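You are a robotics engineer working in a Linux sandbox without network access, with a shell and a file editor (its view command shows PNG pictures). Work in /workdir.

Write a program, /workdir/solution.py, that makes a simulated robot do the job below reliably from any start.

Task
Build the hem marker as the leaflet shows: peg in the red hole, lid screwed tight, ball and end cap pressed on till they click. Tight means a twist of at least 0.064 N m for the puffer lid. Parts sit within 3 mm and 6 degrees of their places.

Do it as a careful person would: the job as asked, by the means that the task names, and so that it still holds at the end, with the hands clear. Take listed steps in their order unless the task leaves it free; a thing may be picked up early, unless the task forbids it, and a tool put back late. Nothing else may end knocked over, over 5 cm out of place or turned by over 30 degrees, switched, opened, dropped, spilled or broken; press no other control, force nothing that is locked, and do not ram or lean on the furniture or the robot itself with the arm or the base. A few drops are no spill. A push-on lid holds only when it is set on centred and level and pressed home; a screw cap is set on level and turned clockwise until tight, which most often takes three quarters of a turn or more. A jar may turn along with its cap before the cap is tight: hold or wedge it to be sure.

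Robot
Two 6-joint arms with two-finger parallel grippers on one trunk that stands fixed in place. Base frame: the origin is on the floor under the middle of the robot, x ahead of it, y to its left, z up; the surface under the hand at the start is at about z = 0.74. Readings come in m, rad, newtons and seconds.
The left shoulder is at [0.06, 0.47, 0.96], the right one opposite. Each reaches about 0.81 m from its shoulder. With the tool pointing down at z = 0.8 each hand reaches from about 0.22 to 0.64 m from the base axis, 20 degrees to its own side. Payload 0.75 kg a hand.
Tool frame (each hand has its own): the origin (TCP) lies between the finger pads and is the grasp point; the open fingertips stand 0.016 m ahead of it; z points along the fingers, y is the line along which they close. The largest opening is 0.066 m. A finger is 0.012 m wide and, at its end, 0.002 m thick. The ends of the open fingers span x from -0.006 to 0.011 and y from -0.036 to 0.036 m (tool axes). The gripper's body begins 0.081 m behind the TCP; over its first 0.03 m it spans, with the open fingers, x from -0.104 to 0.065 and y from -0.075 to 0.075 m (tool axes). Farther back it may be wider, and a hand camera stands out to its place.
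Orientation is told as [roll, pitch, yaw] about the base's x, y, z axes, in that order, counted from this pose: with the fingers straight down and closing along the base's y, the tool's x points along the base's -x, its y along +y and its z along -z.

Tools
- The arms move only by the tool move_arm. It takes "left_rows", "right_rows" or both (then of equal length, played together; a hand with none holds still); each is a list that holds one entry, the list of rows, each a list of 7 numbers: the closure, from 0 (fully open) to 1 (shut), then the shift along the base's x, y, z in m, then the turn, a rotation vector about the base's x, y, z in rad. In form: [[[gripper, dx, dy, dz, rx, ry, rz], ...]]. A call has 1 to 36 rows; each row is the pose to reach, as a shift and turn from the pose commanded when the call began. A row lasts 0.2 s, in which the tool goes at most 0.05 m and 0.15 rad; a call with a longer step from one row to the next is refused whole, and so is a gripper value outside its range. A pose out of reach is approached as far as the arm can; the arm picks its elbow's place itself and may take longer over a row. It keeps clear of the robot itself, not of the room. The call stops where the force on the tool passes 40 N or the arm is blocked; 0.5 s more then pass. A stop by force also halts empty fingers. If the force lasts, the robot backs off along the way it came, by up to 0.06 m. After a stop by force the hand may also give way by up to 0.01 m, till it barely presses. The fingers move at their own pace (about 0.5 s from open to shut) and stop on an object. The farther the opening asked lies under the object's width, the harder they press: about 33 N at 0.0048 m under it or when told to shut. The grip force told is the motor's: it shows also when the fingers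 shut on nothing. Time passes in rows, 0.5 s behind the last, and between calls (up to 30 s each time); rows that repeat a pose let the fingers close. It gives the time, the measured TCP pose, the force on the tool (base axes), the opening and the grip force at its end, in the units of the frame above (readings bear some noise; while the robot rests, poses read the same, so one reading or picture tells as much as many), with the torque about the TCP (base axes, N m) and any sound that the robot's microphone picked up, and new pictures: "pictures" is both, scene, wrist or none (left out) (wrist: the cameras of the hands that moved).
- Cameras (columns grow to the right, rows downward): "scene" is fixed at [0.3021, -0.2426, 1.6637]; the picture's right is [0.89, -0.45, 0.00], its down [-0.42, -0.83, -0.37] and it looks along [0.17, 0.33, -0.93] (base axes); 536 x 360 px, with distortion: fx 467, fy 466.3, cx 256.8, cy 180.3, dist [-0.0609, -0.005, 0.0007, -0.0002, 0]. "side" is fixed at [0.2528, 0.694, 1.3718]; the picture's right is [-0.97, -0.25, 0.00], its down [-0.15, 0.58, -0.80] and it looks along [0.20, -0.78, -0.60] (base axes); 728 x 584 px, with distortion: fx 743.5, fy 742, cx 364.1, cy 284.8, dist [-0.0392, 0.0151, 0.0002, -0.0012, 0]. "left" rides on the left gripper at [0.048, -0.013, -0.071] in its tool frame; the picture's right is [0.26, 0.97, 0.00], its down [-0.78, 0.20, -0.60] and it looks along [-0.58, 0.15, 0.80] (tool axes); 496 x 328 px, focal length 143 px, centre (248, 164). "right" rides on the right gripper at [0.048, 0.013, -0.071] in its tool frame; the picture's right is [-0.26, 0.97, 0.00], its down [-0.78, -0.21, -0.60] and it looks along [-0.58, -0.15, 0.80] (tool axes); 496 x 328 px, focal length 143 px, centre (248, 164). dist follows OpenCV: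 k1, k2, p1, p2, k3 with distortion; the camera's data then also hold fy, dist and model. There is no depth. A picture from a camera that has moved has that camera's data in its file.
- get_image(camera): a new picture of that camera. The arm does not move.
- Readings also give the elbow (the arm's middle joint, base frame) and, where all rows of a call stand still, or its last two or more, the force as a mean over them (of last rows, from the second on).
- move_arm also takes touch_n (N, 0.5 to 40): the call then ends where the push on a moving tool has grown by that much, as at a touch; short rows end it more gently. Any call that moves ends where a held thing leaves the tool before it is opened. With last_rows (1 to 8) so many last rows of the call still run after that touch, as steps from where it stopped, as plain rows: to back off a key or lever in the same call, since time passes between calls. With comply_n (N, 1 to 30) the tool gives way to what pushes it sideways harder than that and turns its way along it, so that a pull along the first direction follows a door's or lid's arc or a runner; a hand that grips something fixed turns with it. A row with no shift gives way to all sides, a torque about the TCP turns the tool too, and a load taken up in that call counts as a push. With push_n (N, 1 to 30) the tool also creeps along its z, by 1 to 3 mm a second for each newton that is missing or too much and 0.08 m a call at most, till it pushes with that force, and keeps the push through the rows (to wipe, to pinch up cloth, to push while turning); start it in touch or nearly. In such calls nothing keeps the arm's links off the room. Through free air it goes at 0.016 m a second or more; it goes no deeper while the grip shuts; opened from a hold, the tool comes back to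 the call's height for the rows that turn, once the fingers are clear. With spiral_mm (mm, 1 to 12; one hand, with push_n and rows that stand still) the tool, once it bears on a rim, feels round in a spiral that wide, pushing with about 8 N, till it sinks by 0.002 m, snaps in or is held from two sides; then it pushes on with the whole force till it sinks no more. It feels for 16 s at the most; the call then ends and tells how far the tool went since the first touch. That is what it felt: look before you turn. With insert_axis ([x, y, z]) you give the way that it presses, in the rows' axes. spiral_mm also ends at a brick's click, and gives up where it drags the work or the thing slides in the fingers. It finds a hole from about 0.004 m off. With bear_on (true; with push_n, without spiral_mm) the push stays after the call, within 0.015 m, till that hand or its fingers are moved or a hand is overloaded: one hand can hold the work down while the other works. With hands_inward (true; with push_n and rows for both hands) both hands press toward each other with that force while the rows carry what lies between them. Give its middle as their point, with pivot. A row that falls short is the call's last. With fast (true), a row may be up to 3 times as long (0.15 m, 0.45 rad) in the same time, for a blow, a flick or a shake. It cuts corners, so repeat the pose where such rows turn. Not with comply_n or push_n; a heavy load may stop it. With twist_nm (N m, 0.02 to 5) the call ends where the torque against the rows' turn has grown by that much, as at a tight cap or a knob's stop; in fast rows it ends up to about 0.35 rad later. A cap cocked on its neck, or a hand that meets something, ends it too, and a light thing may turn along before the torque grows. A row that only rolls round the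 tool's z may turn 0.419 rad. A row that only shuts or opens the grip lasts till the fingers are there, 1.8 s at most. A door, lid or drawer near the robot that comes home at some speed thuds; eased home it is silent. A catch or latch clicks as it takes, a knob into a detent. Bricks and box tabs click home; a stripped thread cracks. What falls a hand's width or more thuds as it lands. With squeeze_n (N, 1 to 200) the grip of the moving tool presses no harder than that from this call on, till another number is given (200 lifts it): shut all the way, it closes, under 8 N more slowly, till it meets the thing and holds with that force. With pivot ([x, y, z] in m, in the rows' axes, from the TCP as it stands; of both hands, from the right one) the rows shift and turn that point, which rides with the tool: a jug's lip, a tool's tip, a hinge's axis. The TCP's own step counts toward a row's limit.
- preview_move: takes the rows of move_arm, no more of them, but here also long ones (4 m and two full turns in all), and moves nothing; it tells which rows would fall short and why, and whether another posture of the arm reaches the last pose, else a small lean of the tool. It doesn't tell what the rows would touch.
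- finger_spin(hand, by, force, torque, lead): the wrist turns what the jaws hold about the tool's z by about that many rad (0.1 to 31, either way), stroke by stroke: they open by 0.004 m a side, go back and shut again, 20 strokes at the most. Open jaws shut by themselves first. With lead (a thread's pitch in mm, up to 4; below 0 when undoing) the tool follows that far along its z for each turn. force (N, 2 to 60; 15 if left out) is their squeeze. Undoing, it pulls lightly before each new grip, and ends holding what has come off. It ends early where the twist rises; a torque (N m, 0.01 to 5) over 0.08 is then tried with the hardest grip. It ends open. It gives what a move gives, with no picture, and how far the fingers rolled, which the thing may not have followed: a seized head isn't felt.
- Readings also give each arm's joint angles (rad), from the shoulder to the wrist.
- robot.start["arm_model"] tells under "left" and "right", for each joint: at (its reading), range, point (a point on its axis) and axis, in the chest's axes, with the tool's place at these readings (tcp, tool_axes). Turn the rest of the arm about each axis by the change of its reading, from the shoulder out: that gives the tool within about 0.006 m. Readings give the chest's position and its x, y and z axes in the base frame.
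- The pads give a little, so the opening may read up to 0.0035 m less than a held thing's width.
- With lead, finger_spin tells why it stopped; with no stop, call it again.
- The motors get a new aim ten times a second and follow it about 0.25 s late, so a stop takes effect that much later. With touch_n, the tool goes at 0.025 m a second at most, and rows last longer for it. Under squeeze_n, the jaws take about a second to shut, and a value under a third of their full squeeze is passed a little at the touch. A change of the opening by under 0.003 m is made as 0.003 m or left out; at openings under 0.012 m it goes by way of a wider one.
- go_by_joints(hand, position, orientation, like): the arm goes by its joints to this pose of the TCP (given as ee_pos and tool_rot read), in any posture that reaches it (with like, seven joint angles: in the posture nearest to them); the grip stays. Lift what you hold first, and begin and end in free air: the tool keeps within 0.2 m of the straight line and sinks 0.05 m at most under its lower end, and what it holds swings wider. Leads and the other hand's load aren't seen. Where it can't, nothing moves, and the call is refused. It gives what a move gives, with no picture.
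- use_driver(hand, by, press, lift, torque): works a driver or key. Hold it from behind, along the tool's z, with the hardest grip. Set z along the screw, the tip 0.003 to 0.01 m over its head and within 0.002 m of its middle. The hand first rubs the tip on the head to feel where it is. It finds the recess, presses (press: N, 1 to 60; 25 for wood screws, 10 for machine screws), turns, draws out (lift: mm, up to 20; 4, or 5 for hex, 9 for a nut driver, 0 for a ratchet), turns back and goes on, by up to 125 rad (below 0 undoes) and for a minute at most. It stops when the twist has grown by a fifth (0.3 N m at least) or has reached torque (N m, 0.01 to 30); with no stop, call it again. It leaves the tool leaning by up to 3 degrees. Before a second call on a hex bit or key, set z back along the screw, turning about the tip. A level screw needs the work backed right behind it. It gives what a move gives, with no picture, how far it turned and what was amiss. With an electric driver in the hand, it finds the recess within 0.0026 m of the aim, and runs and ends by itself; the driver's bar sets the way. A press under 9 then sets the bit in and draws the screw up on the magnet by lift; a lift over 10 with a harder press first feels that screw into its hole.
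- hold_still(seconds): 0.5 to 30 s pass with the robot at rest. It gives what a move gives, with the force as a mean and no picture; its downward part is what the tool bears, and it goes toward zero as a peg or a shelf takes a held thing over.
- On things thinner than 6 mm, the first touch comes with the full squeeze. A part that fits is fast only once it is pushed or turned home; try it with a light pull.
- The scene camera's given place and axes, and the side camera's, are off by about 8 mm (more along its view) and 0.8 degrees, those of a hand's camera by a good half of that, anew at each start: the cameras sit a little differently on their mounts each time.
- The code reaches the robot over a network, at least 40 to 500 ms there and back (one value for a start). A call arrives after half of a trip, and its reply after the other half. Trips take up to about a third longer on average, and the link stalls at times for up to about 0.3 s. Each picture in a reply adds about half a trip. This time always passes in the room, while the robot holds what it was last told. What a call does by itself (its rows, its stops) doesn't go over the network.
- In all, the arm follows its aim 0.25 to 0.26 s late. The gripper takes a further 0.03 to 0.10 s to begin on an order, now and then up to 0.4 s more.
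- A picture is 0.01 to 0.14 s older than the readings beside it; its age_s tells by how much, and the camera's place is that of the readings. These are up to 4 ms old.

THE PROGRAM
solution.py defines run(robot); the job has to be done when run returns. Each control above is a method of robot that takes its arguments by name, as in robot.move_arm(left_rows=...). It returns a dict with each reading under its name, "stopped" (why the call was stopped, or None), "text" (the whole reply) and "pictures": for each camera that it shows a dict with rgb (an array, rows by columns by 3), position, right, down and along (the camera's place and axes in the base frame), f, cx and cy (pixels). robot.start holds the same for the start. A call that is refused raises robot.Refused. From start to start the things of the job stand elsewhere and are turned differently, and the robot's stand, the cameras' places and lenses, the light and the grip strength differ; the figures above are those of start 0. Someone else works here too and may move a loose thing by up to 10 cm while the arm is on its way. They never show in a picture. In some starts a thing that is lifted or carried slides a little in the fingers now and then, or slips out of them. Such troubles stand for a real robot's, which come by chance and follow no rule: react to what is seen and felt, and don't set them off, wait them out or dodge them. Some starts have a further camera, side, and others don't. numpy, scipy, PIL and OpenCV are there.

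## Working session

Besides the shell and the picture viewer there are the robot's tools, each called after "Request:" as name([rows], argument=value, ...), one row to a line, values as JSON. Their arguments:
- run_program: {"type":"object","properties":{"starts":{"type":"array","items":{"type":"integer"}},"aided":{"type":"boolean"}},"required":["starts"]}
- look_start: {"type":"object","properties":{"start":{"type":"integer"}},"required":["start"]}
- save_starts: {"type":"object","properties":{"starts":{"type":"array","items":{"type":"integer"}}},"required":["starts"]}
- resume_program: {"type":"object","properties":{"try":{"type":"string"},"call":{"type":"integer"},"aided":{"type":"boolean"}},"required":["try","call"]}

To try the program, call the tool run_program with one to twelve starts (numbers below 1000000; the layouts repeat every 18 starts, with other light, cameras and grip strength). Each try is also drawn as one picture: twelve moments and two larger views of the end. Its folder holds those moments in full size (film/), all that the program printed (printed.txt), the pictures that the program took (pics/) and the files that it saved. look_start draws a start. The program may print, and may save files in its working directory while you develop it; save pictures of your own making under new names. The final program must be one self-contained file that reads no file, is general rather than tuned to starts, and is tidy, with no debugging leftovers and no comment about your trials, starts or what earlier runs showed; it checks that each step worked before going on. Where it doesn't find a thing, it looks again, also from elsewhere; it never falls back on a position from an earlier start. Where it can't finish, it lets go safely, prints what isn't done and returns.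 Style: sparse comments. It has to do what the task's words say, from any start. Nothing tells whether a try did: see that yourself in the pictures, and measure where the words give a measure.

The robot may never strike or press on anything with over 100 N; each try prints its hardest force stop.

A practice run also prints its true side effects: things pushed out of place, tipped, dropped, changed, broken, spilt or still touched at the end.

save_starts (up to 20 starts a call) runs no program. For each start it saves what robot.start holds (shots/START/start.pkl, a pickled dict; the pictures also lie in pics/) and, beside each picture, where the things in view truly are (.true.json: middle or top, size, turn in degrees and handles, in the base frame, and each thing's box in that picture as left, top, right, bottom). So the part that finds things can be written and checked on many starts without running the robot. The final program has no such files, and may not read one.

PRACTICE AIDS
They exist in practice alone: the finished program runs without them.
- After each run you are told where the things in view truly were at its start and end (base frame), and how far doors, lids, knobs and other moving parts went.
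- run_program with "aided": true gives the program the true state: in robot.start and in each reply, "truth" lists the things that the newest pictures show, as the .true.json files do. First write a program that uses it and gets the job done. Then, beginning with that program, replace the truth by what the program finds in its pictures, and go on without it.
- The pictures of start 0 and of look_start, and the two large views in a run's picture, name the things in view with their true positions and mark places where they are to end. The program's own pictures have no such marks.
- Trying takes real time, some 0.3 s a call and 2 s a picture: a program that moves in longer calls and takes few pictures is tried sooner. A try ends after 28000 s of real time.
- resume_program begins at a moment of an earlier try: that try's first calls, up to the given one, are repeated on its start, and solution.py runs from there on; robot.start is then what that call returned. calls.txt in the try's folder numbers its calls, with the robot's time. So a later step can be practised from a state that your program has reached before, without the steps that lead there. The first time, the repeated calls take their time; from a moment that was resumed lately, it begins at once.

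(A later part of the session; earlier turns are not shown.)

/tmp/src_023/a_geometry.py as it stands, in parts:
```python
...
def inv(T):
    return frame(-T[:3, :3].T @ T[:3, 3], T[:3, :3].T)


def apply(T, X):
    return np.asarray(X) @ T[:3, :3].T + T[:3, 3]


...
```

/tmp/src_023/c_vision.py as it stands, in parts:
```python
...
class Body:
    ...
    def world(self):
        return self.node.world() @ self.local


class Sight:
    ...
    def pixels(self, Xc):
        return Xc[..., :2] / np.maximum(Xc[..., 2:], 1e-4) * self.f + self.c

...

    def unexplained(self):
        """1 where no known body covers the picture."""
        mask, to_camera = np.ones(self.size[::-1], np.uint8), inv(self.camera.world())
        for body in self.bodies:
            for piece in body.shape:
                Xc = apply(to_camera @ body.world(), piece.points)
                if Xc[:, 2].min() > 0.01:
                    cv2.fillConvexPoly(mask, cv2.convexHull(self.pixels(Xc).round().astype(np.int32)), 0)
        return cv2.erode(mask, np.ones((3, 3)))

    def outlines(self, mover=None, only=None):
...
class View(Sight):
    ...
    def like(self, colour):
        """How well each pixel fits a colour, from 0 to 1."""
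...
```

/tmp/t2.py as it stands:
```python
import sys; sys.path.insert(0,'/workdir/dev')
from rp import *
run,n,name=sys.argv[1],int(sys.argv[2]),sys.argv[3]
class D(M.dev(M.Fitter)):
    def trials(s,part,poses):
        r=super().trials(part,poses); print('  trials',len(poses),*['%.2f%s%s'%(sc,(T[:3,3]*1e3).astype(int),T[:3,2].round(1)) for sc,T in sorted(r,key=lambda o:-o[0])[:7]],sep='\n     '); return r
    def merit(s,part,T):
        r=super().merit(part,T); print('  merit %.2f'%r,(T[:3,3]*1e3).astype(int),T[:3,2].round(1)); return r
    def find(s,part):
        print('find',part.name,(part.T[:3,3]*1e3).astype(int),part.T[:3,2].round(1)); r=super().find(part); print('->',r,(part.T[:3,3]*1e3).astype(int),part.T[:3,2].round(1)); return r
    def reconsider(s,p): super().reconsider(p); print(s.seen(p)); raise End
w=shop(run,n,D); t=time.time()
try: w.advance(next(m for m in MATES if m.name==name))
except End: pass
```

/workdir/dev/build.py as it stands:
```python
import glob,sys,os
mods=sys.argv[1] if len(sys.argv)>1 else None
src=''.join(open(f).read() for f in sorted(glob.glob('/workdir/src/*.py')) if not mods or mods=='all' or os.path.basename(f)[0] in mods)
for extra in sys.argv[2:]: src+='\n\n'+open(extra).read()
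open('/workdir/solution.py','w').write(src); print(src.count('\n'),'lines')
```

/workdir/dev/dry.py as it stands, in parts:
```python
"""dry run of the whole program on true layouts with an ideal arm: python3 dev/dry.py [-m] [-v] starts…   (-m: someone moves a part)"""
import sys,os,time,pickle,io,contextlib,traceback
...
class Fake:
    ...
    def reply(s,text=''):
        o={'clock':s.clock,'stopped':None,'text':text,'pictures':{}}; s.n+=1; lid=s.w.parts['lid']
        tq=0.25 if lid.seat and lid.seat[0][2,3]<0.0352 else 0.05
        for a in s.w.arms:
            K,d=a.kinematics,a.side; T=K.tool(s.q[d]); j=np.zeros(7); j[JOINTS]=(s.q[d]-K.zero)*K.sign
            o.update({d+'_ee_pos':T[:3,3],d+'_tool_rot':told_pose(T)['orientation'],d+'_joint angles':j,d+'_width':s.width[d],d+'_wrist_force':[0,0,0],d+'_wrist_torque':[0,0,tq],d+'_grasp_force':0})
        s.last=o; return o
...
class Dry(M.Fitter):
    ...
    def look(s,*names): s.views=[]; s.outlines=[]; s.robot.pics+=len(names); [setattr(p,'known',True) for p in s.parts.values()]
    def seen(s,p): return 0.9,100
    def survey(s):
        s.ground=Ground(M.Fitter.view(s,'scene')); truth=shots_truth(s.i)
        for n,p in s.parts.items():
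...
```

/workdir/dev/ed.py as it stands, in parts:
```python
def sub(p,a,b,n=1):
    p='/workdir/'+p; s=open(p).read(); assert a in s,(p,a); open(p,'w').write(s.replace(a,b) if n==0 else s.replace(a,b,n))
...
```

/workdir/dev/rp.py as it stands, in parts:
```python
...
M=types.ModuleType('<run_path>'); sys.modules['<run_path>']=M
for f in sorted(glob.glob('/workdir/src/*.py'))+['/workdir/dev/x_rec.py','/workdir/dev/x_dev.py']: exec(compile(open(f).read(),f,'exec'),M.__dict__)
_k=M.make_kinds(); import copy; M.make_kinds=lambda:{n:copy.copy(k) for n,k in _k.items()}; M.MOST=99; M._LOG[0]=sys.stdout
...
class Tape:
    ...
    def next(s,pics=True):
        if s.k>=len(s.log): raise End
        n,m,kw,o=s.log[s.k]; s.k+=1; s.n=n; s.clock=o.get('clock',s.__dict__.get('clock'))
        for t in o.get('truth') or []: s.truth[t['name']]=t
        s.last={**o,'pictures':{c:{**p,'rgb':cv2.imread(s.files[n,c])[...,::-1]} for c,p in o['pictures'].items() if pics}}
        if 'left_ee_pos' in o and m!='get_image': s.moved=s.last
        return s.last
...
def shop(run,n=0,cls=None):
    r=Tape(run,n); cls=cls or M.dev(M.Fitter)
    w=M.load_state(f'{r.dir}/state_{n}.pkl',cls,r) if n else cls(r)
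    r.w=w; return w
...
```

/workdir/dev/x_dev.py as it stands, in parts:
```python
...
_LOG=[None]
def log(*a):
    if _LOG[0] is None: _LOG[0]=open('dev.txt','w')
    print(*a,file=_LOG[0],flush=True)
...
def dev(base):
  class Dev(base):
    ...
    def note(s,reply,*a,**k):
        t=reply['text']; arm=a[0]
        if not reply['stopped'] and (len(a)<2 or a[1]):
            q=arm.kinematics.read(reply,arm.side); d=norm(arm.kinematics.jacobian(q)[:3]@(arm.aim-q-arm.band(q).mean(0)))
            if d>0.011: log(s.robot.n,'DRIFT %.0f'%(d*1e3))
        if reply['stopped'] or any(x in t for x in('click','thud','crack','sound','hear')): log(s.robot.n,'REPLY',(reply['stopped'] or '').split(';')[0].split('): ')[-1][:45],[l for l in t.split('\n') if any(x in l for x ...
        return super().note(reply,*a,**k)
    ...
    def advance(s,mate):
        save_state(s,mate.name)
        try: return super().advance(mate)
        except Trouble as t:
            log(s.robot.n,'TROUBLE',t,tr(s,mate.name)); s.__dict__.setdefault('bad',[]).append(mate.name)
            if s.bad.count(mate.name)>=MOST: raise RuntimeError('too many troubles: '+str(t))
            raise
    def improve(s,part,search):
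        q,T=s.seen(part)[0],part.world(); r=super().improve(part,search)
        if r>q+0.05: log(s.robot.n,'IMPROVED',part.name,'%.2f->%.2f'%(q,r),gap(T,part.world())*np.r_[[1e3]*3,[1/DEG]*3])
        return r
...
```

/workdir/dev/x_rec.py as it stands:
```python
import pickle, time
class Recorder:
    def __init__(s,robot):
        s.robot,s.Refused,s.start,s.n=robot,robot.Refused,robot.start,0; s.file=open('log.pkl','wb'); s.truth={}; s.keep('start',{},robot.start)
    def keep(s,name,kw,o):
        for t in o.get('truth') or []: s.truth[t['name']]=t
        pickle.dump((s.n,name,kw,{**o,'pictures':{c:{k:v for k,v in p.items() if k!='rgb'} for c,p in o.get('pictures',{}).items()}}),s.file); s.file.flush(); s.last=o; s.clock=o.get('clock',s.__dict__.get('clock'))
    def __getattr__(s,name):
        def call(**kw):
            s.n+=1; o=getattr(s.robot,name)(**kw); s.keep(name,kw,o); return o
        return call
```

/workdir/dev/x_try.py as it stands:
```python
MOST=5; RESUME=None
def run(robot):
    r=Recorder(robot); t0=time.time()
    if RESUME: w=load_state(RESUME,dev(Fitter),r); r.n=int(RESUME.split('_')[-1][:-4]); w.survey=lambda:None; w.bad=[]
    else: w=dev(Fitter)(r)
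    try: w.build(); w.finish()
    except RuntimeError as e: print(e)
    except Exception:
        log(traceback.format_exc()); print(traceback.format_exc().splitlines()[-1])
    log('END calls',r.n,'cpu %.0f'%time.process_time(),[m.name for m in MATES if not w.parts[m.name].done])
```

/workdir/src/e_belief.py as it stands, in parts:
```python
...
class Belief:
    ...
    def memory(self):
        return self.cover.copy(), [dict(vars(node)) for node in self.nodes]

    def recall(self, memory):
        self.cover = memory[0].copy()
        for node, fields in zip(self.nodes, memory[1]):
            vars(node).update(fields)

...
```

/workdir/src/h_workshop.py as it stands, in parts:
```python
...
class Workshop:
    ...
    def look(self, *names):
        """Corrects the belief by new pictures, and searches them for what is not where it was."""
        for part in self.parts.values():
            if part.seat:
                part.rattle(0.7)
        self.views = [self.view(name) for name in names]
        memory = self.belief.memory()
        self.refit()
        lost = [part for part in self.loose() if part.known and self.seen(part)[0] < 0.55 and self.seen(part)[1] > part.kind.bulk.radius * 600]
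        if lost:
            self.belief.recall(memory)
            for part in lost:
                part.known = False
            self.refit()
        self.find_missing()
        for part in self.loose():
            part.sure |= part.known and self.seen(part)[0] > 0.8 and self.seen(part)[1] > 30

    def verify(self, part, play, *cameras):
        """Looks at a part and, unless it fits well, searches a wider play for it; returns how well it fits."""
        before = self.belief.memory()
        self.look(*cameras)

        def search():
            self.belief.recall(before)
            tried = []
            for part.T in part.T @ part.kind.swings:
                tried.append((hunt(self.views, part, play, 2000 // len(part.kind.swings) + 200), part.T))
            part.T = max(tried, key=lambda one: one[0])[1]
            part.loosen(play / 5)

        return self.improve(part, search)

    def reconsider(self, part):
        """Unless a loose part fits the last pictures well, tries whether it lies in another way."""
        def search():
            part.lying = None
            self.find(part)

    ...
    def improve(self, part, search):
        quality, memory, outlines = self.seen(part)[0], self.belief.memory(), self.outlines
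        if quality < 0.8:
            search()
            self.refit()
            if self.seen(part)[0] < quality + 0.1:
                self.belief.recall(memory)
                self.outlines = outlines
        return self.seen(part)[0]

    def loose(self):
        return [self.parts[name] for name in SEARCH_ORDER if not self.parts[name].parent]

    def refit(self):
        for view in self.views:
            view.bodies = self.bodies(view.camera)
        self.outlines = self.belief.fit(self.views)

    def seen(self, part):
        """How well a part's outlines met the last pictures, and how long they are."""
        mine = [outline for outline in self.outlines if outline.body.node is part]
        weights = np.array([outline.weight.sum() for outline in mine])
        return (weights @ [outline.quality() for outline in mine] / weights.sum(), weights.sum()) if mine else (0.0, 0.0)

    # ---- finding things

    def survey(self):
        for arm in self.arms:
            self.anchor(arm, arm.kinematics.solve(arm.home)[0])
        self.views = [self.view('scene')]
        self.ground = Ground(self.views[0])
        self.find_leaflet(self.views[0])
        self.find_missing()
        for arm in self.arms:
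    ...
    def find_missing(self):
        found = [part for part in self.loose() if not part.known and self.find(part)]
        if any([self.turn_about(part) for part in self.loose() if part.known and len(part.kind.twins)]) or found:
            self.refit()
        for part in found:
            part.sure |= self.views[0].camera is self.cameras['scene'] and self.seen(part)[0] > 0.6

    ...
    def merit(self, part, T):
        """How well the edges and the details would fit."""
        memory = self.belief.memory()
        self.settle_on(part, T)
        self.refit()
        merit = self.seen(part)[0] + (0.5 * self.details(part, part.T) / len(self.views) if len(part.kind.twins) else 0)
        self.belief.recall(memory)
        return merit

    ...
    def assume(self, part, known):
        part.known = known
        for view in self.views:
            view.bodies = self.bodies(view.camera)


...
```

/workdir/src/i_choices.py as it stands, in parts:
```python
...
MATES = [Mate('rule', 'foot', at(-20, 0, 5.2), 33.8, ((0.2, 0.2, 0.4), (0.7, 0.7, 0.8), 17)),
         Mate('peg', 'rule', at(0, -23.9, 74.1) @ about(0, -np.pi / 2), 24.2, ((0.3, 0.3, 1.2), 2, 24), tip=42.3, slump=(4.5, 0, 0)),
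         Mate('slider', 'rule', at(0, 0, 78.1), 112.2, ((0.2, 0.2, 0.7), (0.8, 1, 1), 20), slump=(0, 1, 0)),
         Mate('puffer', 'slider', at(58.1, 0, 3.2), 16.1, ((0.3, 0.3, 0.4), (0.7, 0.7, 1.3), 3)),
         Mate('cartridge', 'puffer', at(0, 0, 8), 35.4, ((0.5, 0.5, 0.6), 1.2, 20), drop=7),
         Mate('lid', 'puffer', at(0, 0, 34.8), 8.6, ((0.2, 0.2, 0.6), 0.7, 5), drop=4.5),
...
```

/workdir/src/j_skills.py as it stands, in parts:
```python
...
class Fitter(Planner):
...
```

View /workdir/v/a.png

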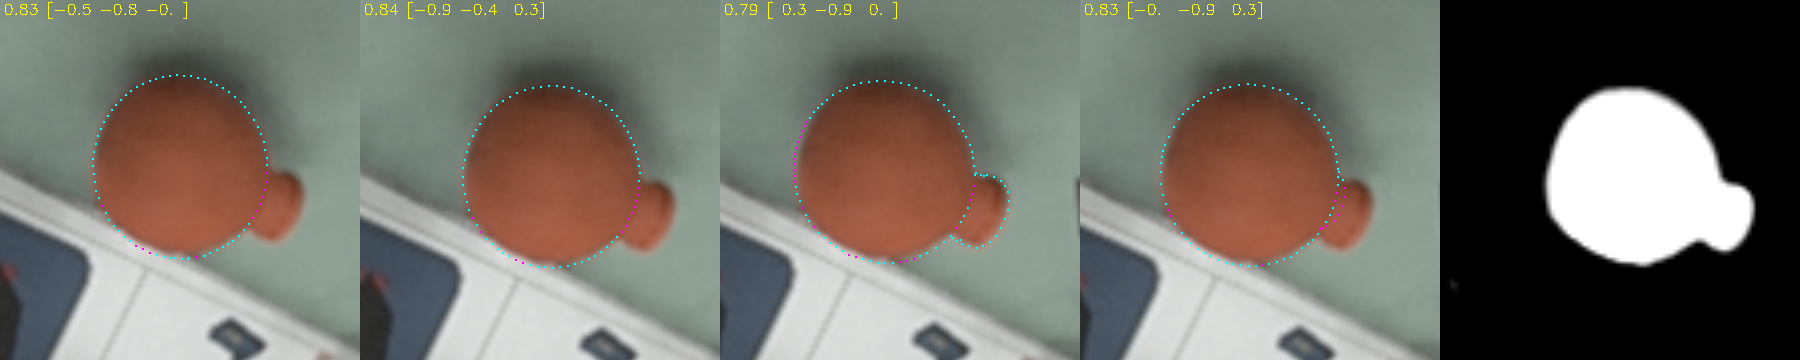

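```bash
cd /workdir && python3 - <<'E'
import sys; sys.path.insert(0,'dev')
from ed import *
sub('src/c_vision.py',"""    def unexplained(self):
        \"\"\"1 where no known body covers the picture.\"\"\"
        mask, to_camera = np.ones(self.size[::-1], np.uint8), inv(self.camera.world())
        for body in self.bodies:
            for piece in body.shape:
                Xc = apply(to_camera @ body.world(), piece.points)
                if Xc[:, 2].min() > 0.01:
                    cv2.fillConvexPoly(mask, cv2.convexHull(self.pixels(Xc).round().astype(np.int32)), 0)
        return cv2.erode(mask, np.ones((3, 3)))
""","""    def covered(self, bodies):
        mask, to_camera = np.zeros(self.size[::-1], np.uint8), inv(self.camera.world())
        for body in bodies:
            for piece in body.shape:
                Xc = apply(to_camera @ body.world(), piece.points)
                if Xc[:, 2].min() > 0.01:
                    cv2.fillConvexPoly(mask, cv2.convexHull(self.pixels(Xc).round().astype(np.int32)), 1)
        return cv2.dilate(mask, np.ones((3, 3)))

    def unexplained(self):
        return 1 - self.covered(self.bodies)
""")
sub('src/h_workshop.py',"""    # ---- finding things
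""","""    def match(self, part):
        \"\"\"How well its outlines met the last pictures, less for patches of its colour that it leaves unexplained.\"\"\"
        spill, area = 0.0, 1.0
        for view in self.views:
            own = view.covered([body for body in view.bodies if body.node is part])
            near = distance_transform_edt(1 - own) < 0.25 * np.sqrt(own.sum())
            spill, area = spill + (view.like(part.kind.colour) * view.unexplained())[near].sum(), area + own.sum()
        return self.seen(part)[0] - 2 * spill / area

    # ---- finding things
""")
sub('src/h_workshop.py',"""        quality, memory, outlines = self.seen(part)[0], self.belief.memory(), self.outlines
        if quality < 0.8:
            search()
            self.refit()
            if self.seen(part)[0] < quality + 0.1:
                self.belief.recall(memory)
                self.outlines = outlines
""","""        match, memory, outlines = self.match(part), self.belief.memory(), self.outlines
        if match < 0.8:
            search()
            self.refit()
            if self.match(part) < match + 0.1:
                self.belief.recall(memory)
                self.outlines = outlines
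                self.assume(part, part.known)
""")
sub('src/h_workshop.py',"merit = self.seen(part)[0] + (","merit = self.match(part) + (")
sub('dev/x_dev.py',"""q,T=s.seen(part)[0],part.world(); r=super().improve(part,search)
        if r>q+0.05: log(s.robot.n,'IMPROVED',part.name,'%.2f->%.2f'%(q,r),""","""q,T=s.match(part),part.world(); r=super().improve(part,search)
        if s.match(part)>q+0.05: log(s.robot.n,'IMPROVED',part.name,'%.2f->%.2f'%(q,s.match(part)),""")
E
cd dev; python3 /tmp/t2.py 024_start36 602 ball 2>&1 | cut -c1-150 | tail -8; python3 /tmp/t2.py 024_start38 496 cap 2>&1 | cut -c1-150 | grep -v '^     '
cat > r_match.py <<'E'
"""r_match.py RUN... : replays every step from its saved state and shows matches and improvements"""
import sys; sys.path.insert(0,'/workdir/dev')
from rp import *
import collections,io
for run in sys.argv[1:]:
    states=[l.split()[1:] for l in open(f'/workdir/runs/{run}/dev.txt') if l.startswith('STATE')]; Q=collections.defaultdict(list); buf=io.StringIO(); M._LOG[0]=buf
    M.save_state=lambda *a:None; M.cv2=cv2; tape=Tape(run,0)
    class D(M.dev(M.Fitter)):
        def improve(s,part,search):
            Q[part.name].append((s.seen(part)[0],s.match(part))); return super().improve(part,search)
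        def look(s,*n):
            if s.robot.n>=s.end: raise End
            M.Fitter.look(s,*n)
            if s.robot.n>s.end: raise End
    for (n,name),(end,_) in zip(states,states[1:]+[(9999,0)]):
        if name=='lid' and len(Q['lid'])>8: continue
        w=shop(run,int(n),D); w.end=int(end)
        try: M.Fitter.advance(w,next(m for m in MATES if m.name==name))
        except (End,Trouble): pass
    print(run)
    for n,v in Q.items():
        v=np.array(v); print('  ',n,len(v),'quality med %.2f min %.2f'%(np.median(v[:,0]),v[:,0].min()),'spill med %.2f max %.2f'%(np.median(v[:,0]-v[:,1]),(v[:,0]-v[:,1]).max()))
    print(*[l for l in buf.getvalue().split('\n') if 'IMPROVED' in l],sep='\n')
E
(timeout 560 python3 r_match.py 024_start41 024_start47 > /tmp/m1.txt 2>&1 &) ; timeout 560 python3 r_match.py 024_start39 024_start48 2>&1 | cut -c1-150; sleep 20; cat /tmp/m1.txt | cut -c1-150
```

```text
     0.51[ 600 -146  776][ 0.9  0.1 -0.5]
  merit 0.69 [ 644 -115  760] [-0.5 -0.8  0. ]
  merit 0.71 [ 654 -130  749] [-0.9 -0.4  0.3]
  merit 0.79 [ 617 -112  760] [ 0.3 -0.9  0. ]
  merit 0.74 [ 627 -112  750] [ 0.  -0.9  0.3]
-> True [ 617 -112  760] [ 0.3 -0.9  0. ]
606 IMPROVED ball 0.64->0.79 [   8.6    4.3    2.4   25.7   11.3 -176.5]
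(np.float64(0.7875743698878723), np.float64(87.44398678658956))
STATE 496 cap
497 anchor [ 0.4 -0.9 -0.8] None
find cap [ 507 -148  770] [-0.  0.  1.]
  trials
  merit 0.85 [ 512 -154  750] [-0.7  0.7  0. ]
  merit 0.82 [ 510 -150  740] [0. 0. 1.]
  merit 0.86 [ 509 -150  754] [ 0.  0. -1.]
  merit 0.97 [ 513 -147  750] [-0.9 -0.5  0. ]
-> True [ 513 -147  750] [-0.9 -0.5  0. ]
499 look s foo 0.96/160 rul 0.92/33 sli 0.92/60 puf 0.92/26 lid 0.84/18 bal 1.00/25
499 PICK cap right z [ 0.1  0.1 -1. ] at [ 514.7 -145.7  750.7] t 1378 cpu 3
500 DRIFT 196
502 look r foo 0.94/329 rul 0.93/41 cap 0.62/36
find cap [ 515 -147  750] [-0.9 -0.4 -0. ]
  trials
  merit 0.80 [ 509 -149  754] [ 0.  0. -1.]
  merit 0.85 [ 508 -149  740] [0. 0. 1.]
-> True [ 508 -149  740] [0. 0. 1.]
502 IMPROVED cap 0.52->0.85 [-10.7  -0.4   6.9 -19.5  90.3 -17.9]
(np.float64(0.8473260327408709), np.float64(36.22175837327959))
024_start39
   rule 10 quality med 0.92 min 0.89 spill med 0.04 max 0.27
   peg 16 quality med 0.84 min 0.69 spill med 0.00 max 0.02
   slider 13 quality med 0.93 min 0.70 spill med 0.00 max 0.72
   puffer 13 quality med 0.88 min 0.82 spill med 0.18 max 0.60
   cartridge 9 quality med 0.97 min 0.86 spill med 0.00 max 0.00
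   lid 12 quality med 0.88 min 0.75 spill med 0.00 max 0.01
   ball 9 quality med 0.79 min 0.72 spill med 0.00 max 0.01
   cap 9 quality med 0.92 min 0.85 spill med 0.00 max 0.17

024_start48
   foot 12 quality med 0.94 min 0.92 spill med 0.00 max 0.00
   rule 9 quality med 0.95 min 0.92 spill med 0.00 max 0.15
   peg 13 quality med 0.87 min 0.69 spill med 0.01 max 0.07
   slider 12 quality med 0.93 min 0.64 spill med 0.04 max 0.08
   puffer 13 quality med 0.91 min 0.88 spill med 0.02 max 0.75
   cartridge 9 quality med 0.99 min 0.96 spill med 0.00 max 0.00
   lid 8 quality med 0.93 min 0.90 spill med 0.00 max 0.06
   ball 14 quality med 0.92 min 0.65 spill med 0.00 max 0.05
   cap 12 quality med 0.93 min 0.87 spill med 0.00 max 0.00
160 IMPROVED peg 0.68->0.86 [-0.1 -0.2 -0.1 -1.2  1.7 -0.4]
181 IMPROVED slider 0.62->0.93 [-0.3  2.7 -2.   5.4  0.4  0.7]
640 IMPROVED ball 0.67->0.82 [ 0.1  2.2 -0.1  4.1 -0.  -0. ]
646 IMPROVED ball 0.61->0.83 [  7.1  -0.3   0.5  -1.  -13.9   0.6]
024_start41
   rule 10 quality med 0.94 min 0.92 spill med 0.02 max 0.13
   peg 13 quality med 0.78 min 0.68 spill med 0.00 max 0.01
   slider 12 quality med 0.91 min 0.87 spill med 0.01 max 0.05
   puffer 9 quality med 0.89 min 0.82 spill med 0.00 max 0.06
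   cartridge 9 quality med 0.99 min 0.95 spill med 0.00 max 0.00
   lid 9 quality med 0.95 min 0.81 spill med 0.01 max 0.03
   ball 24 quality med 0.89 min 0.67 spill med 0.00 max 0.02
   cap 10 quality med 0.92 min 0.70 spill med 0.00 max 0.06
613 IMPROVED ball 0.76->0.98 [ 0.  -2.2 -0.3 -4.2 -0.  -0. ]
750 IMPROVED cap 0.70->0.82 [-0.5  0.2 -0.  -0.9  2.1  1.6]
024_start47
   foot 6 quality med 0.93 min 0.88 spill med 0.00 max 0.00
   rule 10 quality med 0.95 min 0.85 spill med 0.19 max 0.59
   peg 13 quality med 0.91 min 0.76 spill med 0.00 max 0.00
   slider 12 quality med 0.72 min 0.59 spill med 0.00 max 0.01
   puffer 13 quality med 0.85 min 0.78 spill med 0.01 max 0.33
   cartridge 9 quality med 0.95 min 0.92 spill med 0.00 max 0.00
   lid 8 quality med 0.92 min 0.80 spill med 0.01 max 0.19
   ball 23 quality med 0.93 min 0.35 spill med 0.00 max 0.08
   cap 12 quality med 0.87 min 0.72 spill med 0.00 max 0.00
226 IMPROVED puffer 0.79->0.91 [-2.3 -0.   0.  -0.   0.1  0.4]
504 IMPROVED ball 0.63->0.95 [  9.  -10.1   4.3 -24.4  30.  173.1]
512 IMPROVED ball 0.80->0.94 [  7.5 -10.1   2.3 -19.  -13.8   1.5]
537 IMPROVED ball 0.33->0.65 [  3.  -10.9   6.9 -12.1  -2.3  -1.1]
```

```bash
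cd /workdir && python3 - <<'E'
import sys; sys.path.insert(0,'dev')
from ed import *
sub('src/h_workshop.py',"return self.seen(part)[0] - 2 * spill / area","return self.seen(part)[0] - min(2 * spill / area, 0.2)")
sub('src/h_workshop.py',"""        self.find_missing()
        for part in self.loose():
            part.sure |= part.known and self.seen(part)[0] > 0.8 and self.seen(part)[1] > 30
""","""        self.find_missing()
        self.confirm()

    def confirm(self):
        for part in self.loose():
            quality, length = self.seen(part)
            part.sure |= part.known and quality > 0.75 and length > 30
""")
sub('src/h_workshop.py',"""        self.improve(part, search)

    def improve""","""        self.improve(part, search)
        self.confirm()

    def improve""")
sub('src/f_arm.py',"> 0.015\n","> 0.018\n")
sub('dev/x_dev.py',"if d>0.011:","if d>0.014:")
sub('dev/dry.py',"    def seen(s,p): return 0.9,100\n","    def seen(s,p): return 0.9,100\n    def match(s,p): return 0.9\n")
sub('dev/dry.py',"lid.seat[0][2,3]<0.0352","lid.seat[0][2,3]<0.03481")
E
cd dev; (timeout 570 python3 dry.py 0 1 2 3 4 5 6 7 8 > /tmp/d1.txt 2>&1 &) ; timeout 570 python3 dry.py 9 10 11 12 13 14 15 16 17 2>&1 | cut -c1-260; sleep 15; cut -c1-260 /tmp/d1.txt
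```

```text
9 OK foot 524,16,117 foo:L48 >546,-26,132 foo:L48 >519,47,-170 rul:L30 put rul:L18 (0.5) peg:L48 put peg:L6 (0.8) sli:L48 (0.9) pokeL0 puf:R48 (1.3) car:R48 (1.9) lid:L36 (0.3) turnL3.1/74 bal:R14 (0.7) cap:L48 (0.4) | calls 309 pics 141 25s
10 OK foot 521,-88,-88 rul:R42 (0.3) peg:L48 put peg:L18 (1.1) sli:L0 put sli:R36 (0.9) pokeR0 puf:L12 put puf:R36 (0.3) car:R24 (1.0) lid:R24 (0.2) turnR2.8/90 bal:R2 (1.3) cap:R48 (0.3) | calls 322 pics 146 21s
11 OK foot 466,98,72 foo:L0 >436,115,138 foo:L48 >461,42,174 rul:L6 (1.3) peg:L48 put peg:L18 (0.6) sli:L48 (0.4) pokeL0 puf:R12 put puf:R48 (2.8) car:R36 (1.0) lid:R36 (0.3) turnL2.3/59 bal:R26 (0.6) cap:R48 (0.8) | calls 310 pics 142 27s
12 OK foot 541,113,11 foo:L48 >552,119,7 foo:L48 >533,125,9 foo:L48 >534,131,-14 foo:L0 >534,127,-42 foo:L0 >517,109,-81 rul:L6 (0.6) peg:L48 put peg:L18 (0.9) sli:L48 (0.4) pokeL0 !no way to take the puffer! foo:L48 >507,194,-86 foo:L48 >523,264,-102 foo:L48 
13 OK foot 466,-92,-85 rul:R42 (0.3) peg:L48 put peg:L6 (1.1) sli:L48 (1.3) pokeR0 puf:R12 (0.2) car:R12 (0.4) lid:R24 (0.2) turnR2.7/59 bal:R14 (0.7) cap:R24 (0.4) | calls 302 pics 135 26s
14 OK foot 456,-64,92 foo:R0 >463,-113,24 foo:R0 >455,-85,-45 foo:R0 >447,-81,-95 rul:R42 (0.3) peg:R48 put peg:R6 (1.0) sli:L60 (1.0) pokeR0 puf:R0 (0.1) car:R0 (0.5) !the cartridge is not home! lid:R12 (0.1) turnR1.7/105 bal:R38 (0.5) cap:L48 (0.6) | calls 3
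15 OK foot 570,53,-85 foo:L48 >535,5,-109 rul:L6 (1.2) peg:R48 put peg:L18 (1.0) sli:L48 (0.7) pokeL0 puf:L24 put puf:R36 (0.7) car:R36 (1.8) lid:L48 (1.1) turnR4.0/90 bal:R36 (0.9) cap:L48 (1.0) | calls 339 pics 144 34s
16 OK foot 545,-114,-66 foo:R48 >517,-165,-99 rul:R42 (0.3) peg:L48 put peg:R30 (0.8) sli:L24 put sli:R48 (0.4) pokeR0 puf:R12 (0.1) car:R12 (0.9) lid:R36 (0.3) turnR2.5/59 bal:R19 (1.9) cap:R24 (0.2) | calls 303 pics 138 26s
17 OK foot 523,70,-94 rul:L42 (0.3) peg:L48 put peg:L18 (0.9) sli:L48 (0.7) pokeL0 puf:R36 put puf:R48 (1.9) car:R60 (1.4) lid:R48 (0.7) turnL4.9/29 bal:L33 (0.6) cap:L48 (0.4) | calls 413 pics 170 32s
0 OK foot 580,6,52 foo:R48 >543,26,78 foo:L48 >552,65,84 foo:L48 !no straight way for the left arm! foo:L48 >589,0,138 foo:L48 >585,74,-179 rul:R54 put rul:L54 put rul:L18 (3.1) peg:L48 put peg:L6 (0.8) sli:L60 (0.9) pokeL1 puf:R24 put puf:L48 (0.3) car:R60 (3
1 OK foot 484,44,-59 foo:L48 >413,17,-122 rul:L18 (0.6) peg:L48 put peg:L30 (0.8) sli:L24 (0.3) pokeL0 puf:R24 (0.2) car:R36 (1.0) lid:R24 (0.2) turnR2.1/90 bal:R14 (0.7) cap:R36 (0.4) | calls 285 pics 126 21s
2 OK foot 482,87,-107 foo:L0 >435,62,-175 rul:L6 (0.6) peg:L48 put peg:L18 (0.9) sli:L48 (0.4) pokeL0 puf:R48 (2.3) car:R36 (1.1) lid:R36 (0.3) turnL2.7/59 bal:R26 (0.6) cap:R48 (0.8) | calls 307 pics 138 25s
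3 OK foot 522,-13,-94 rul:R30 (2.4) peg:R48 put peg:R18 (0.9) sli:L60 (0.8) pokeR1 puf:L24 put puf:R48 (0.7) car:R36 (1.7) lid:R36 (0.3) turnR3.5/74 bal:R54 (0.4) cap:L48 (0.5) | calls 304 pics 135 24s
4 OK foot 480,117,10 foo:L0 >452,100,-60 foo:L0 >479,141,-129 foo:L48 >458,74,-176 rul:L6 (1.0) peg:L48 put peg:L6 (1.3) sli:L48 (0.4) pokeL0 puf:R48 (2.3) car:R60 (1.3) lid:R36 (0.5) turnL2.7/90 bal:R48 (0.6) cap:L24 (0.3) | calls 324 pics 144 30s
5 OK foot 498,-63,-87 rul:R18 (0.5) peg:L48 put peg:L6 (1.6) sli:R48 (0.5) pokeR0 puf:R24 (0.3) car:R24 (0.9) lid:R24 (0.2) turnR2.7/90 bal:R21 (3.4) cap:L48 (0.8) | calls 300 pics 134 30s
6 OK foot 509,20,-89 foo:L48 >491,-6,-101 rul:L6 (0.7) peg:L48 put peg:L18 (0.6) sli:L48 (0.5) pokeL0 puf:R36 (1.0) car:L48 (1.4) lid:R24 (0.5) turnR2.9/90 bal:R14 put bal:R22 (0.3) cap:L48 (0.4) | calls 342 pics 144 38s
7 OK foot 479,70,178 rul:L6 (3.2) peg:L48 put peg:L6 (1.5) sli:L48 (0.5) pokeL0 puf:R12 put puf:L12 (0.2) car:L24 (0.9) lid:R48 (0.4) turnL2.7/90 bal:R50 (0.4) cap:R48 (1.5) | calls 304 pics 139 27s
8 OK foot 536,37,165 foo:L48 >513,63,-167 rul:L18 (0.5) peg:L48 put peg:L6 (1.1) sli:L48 (1.1) pokeL0 puf:R0 put puf:R60 (1.0) car:R48 (0.8) lid:L24 (0.2) turnL3.0/74 bal:R43 (0.5) cap:L48 (0.5) | calls 319 pics 143 26s
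```

```bash
cd /workdir && python3 dev/build.py all dev/x_rec.py dev/x_dev.py dev/x_try.py
```

```text
2459 lines
```

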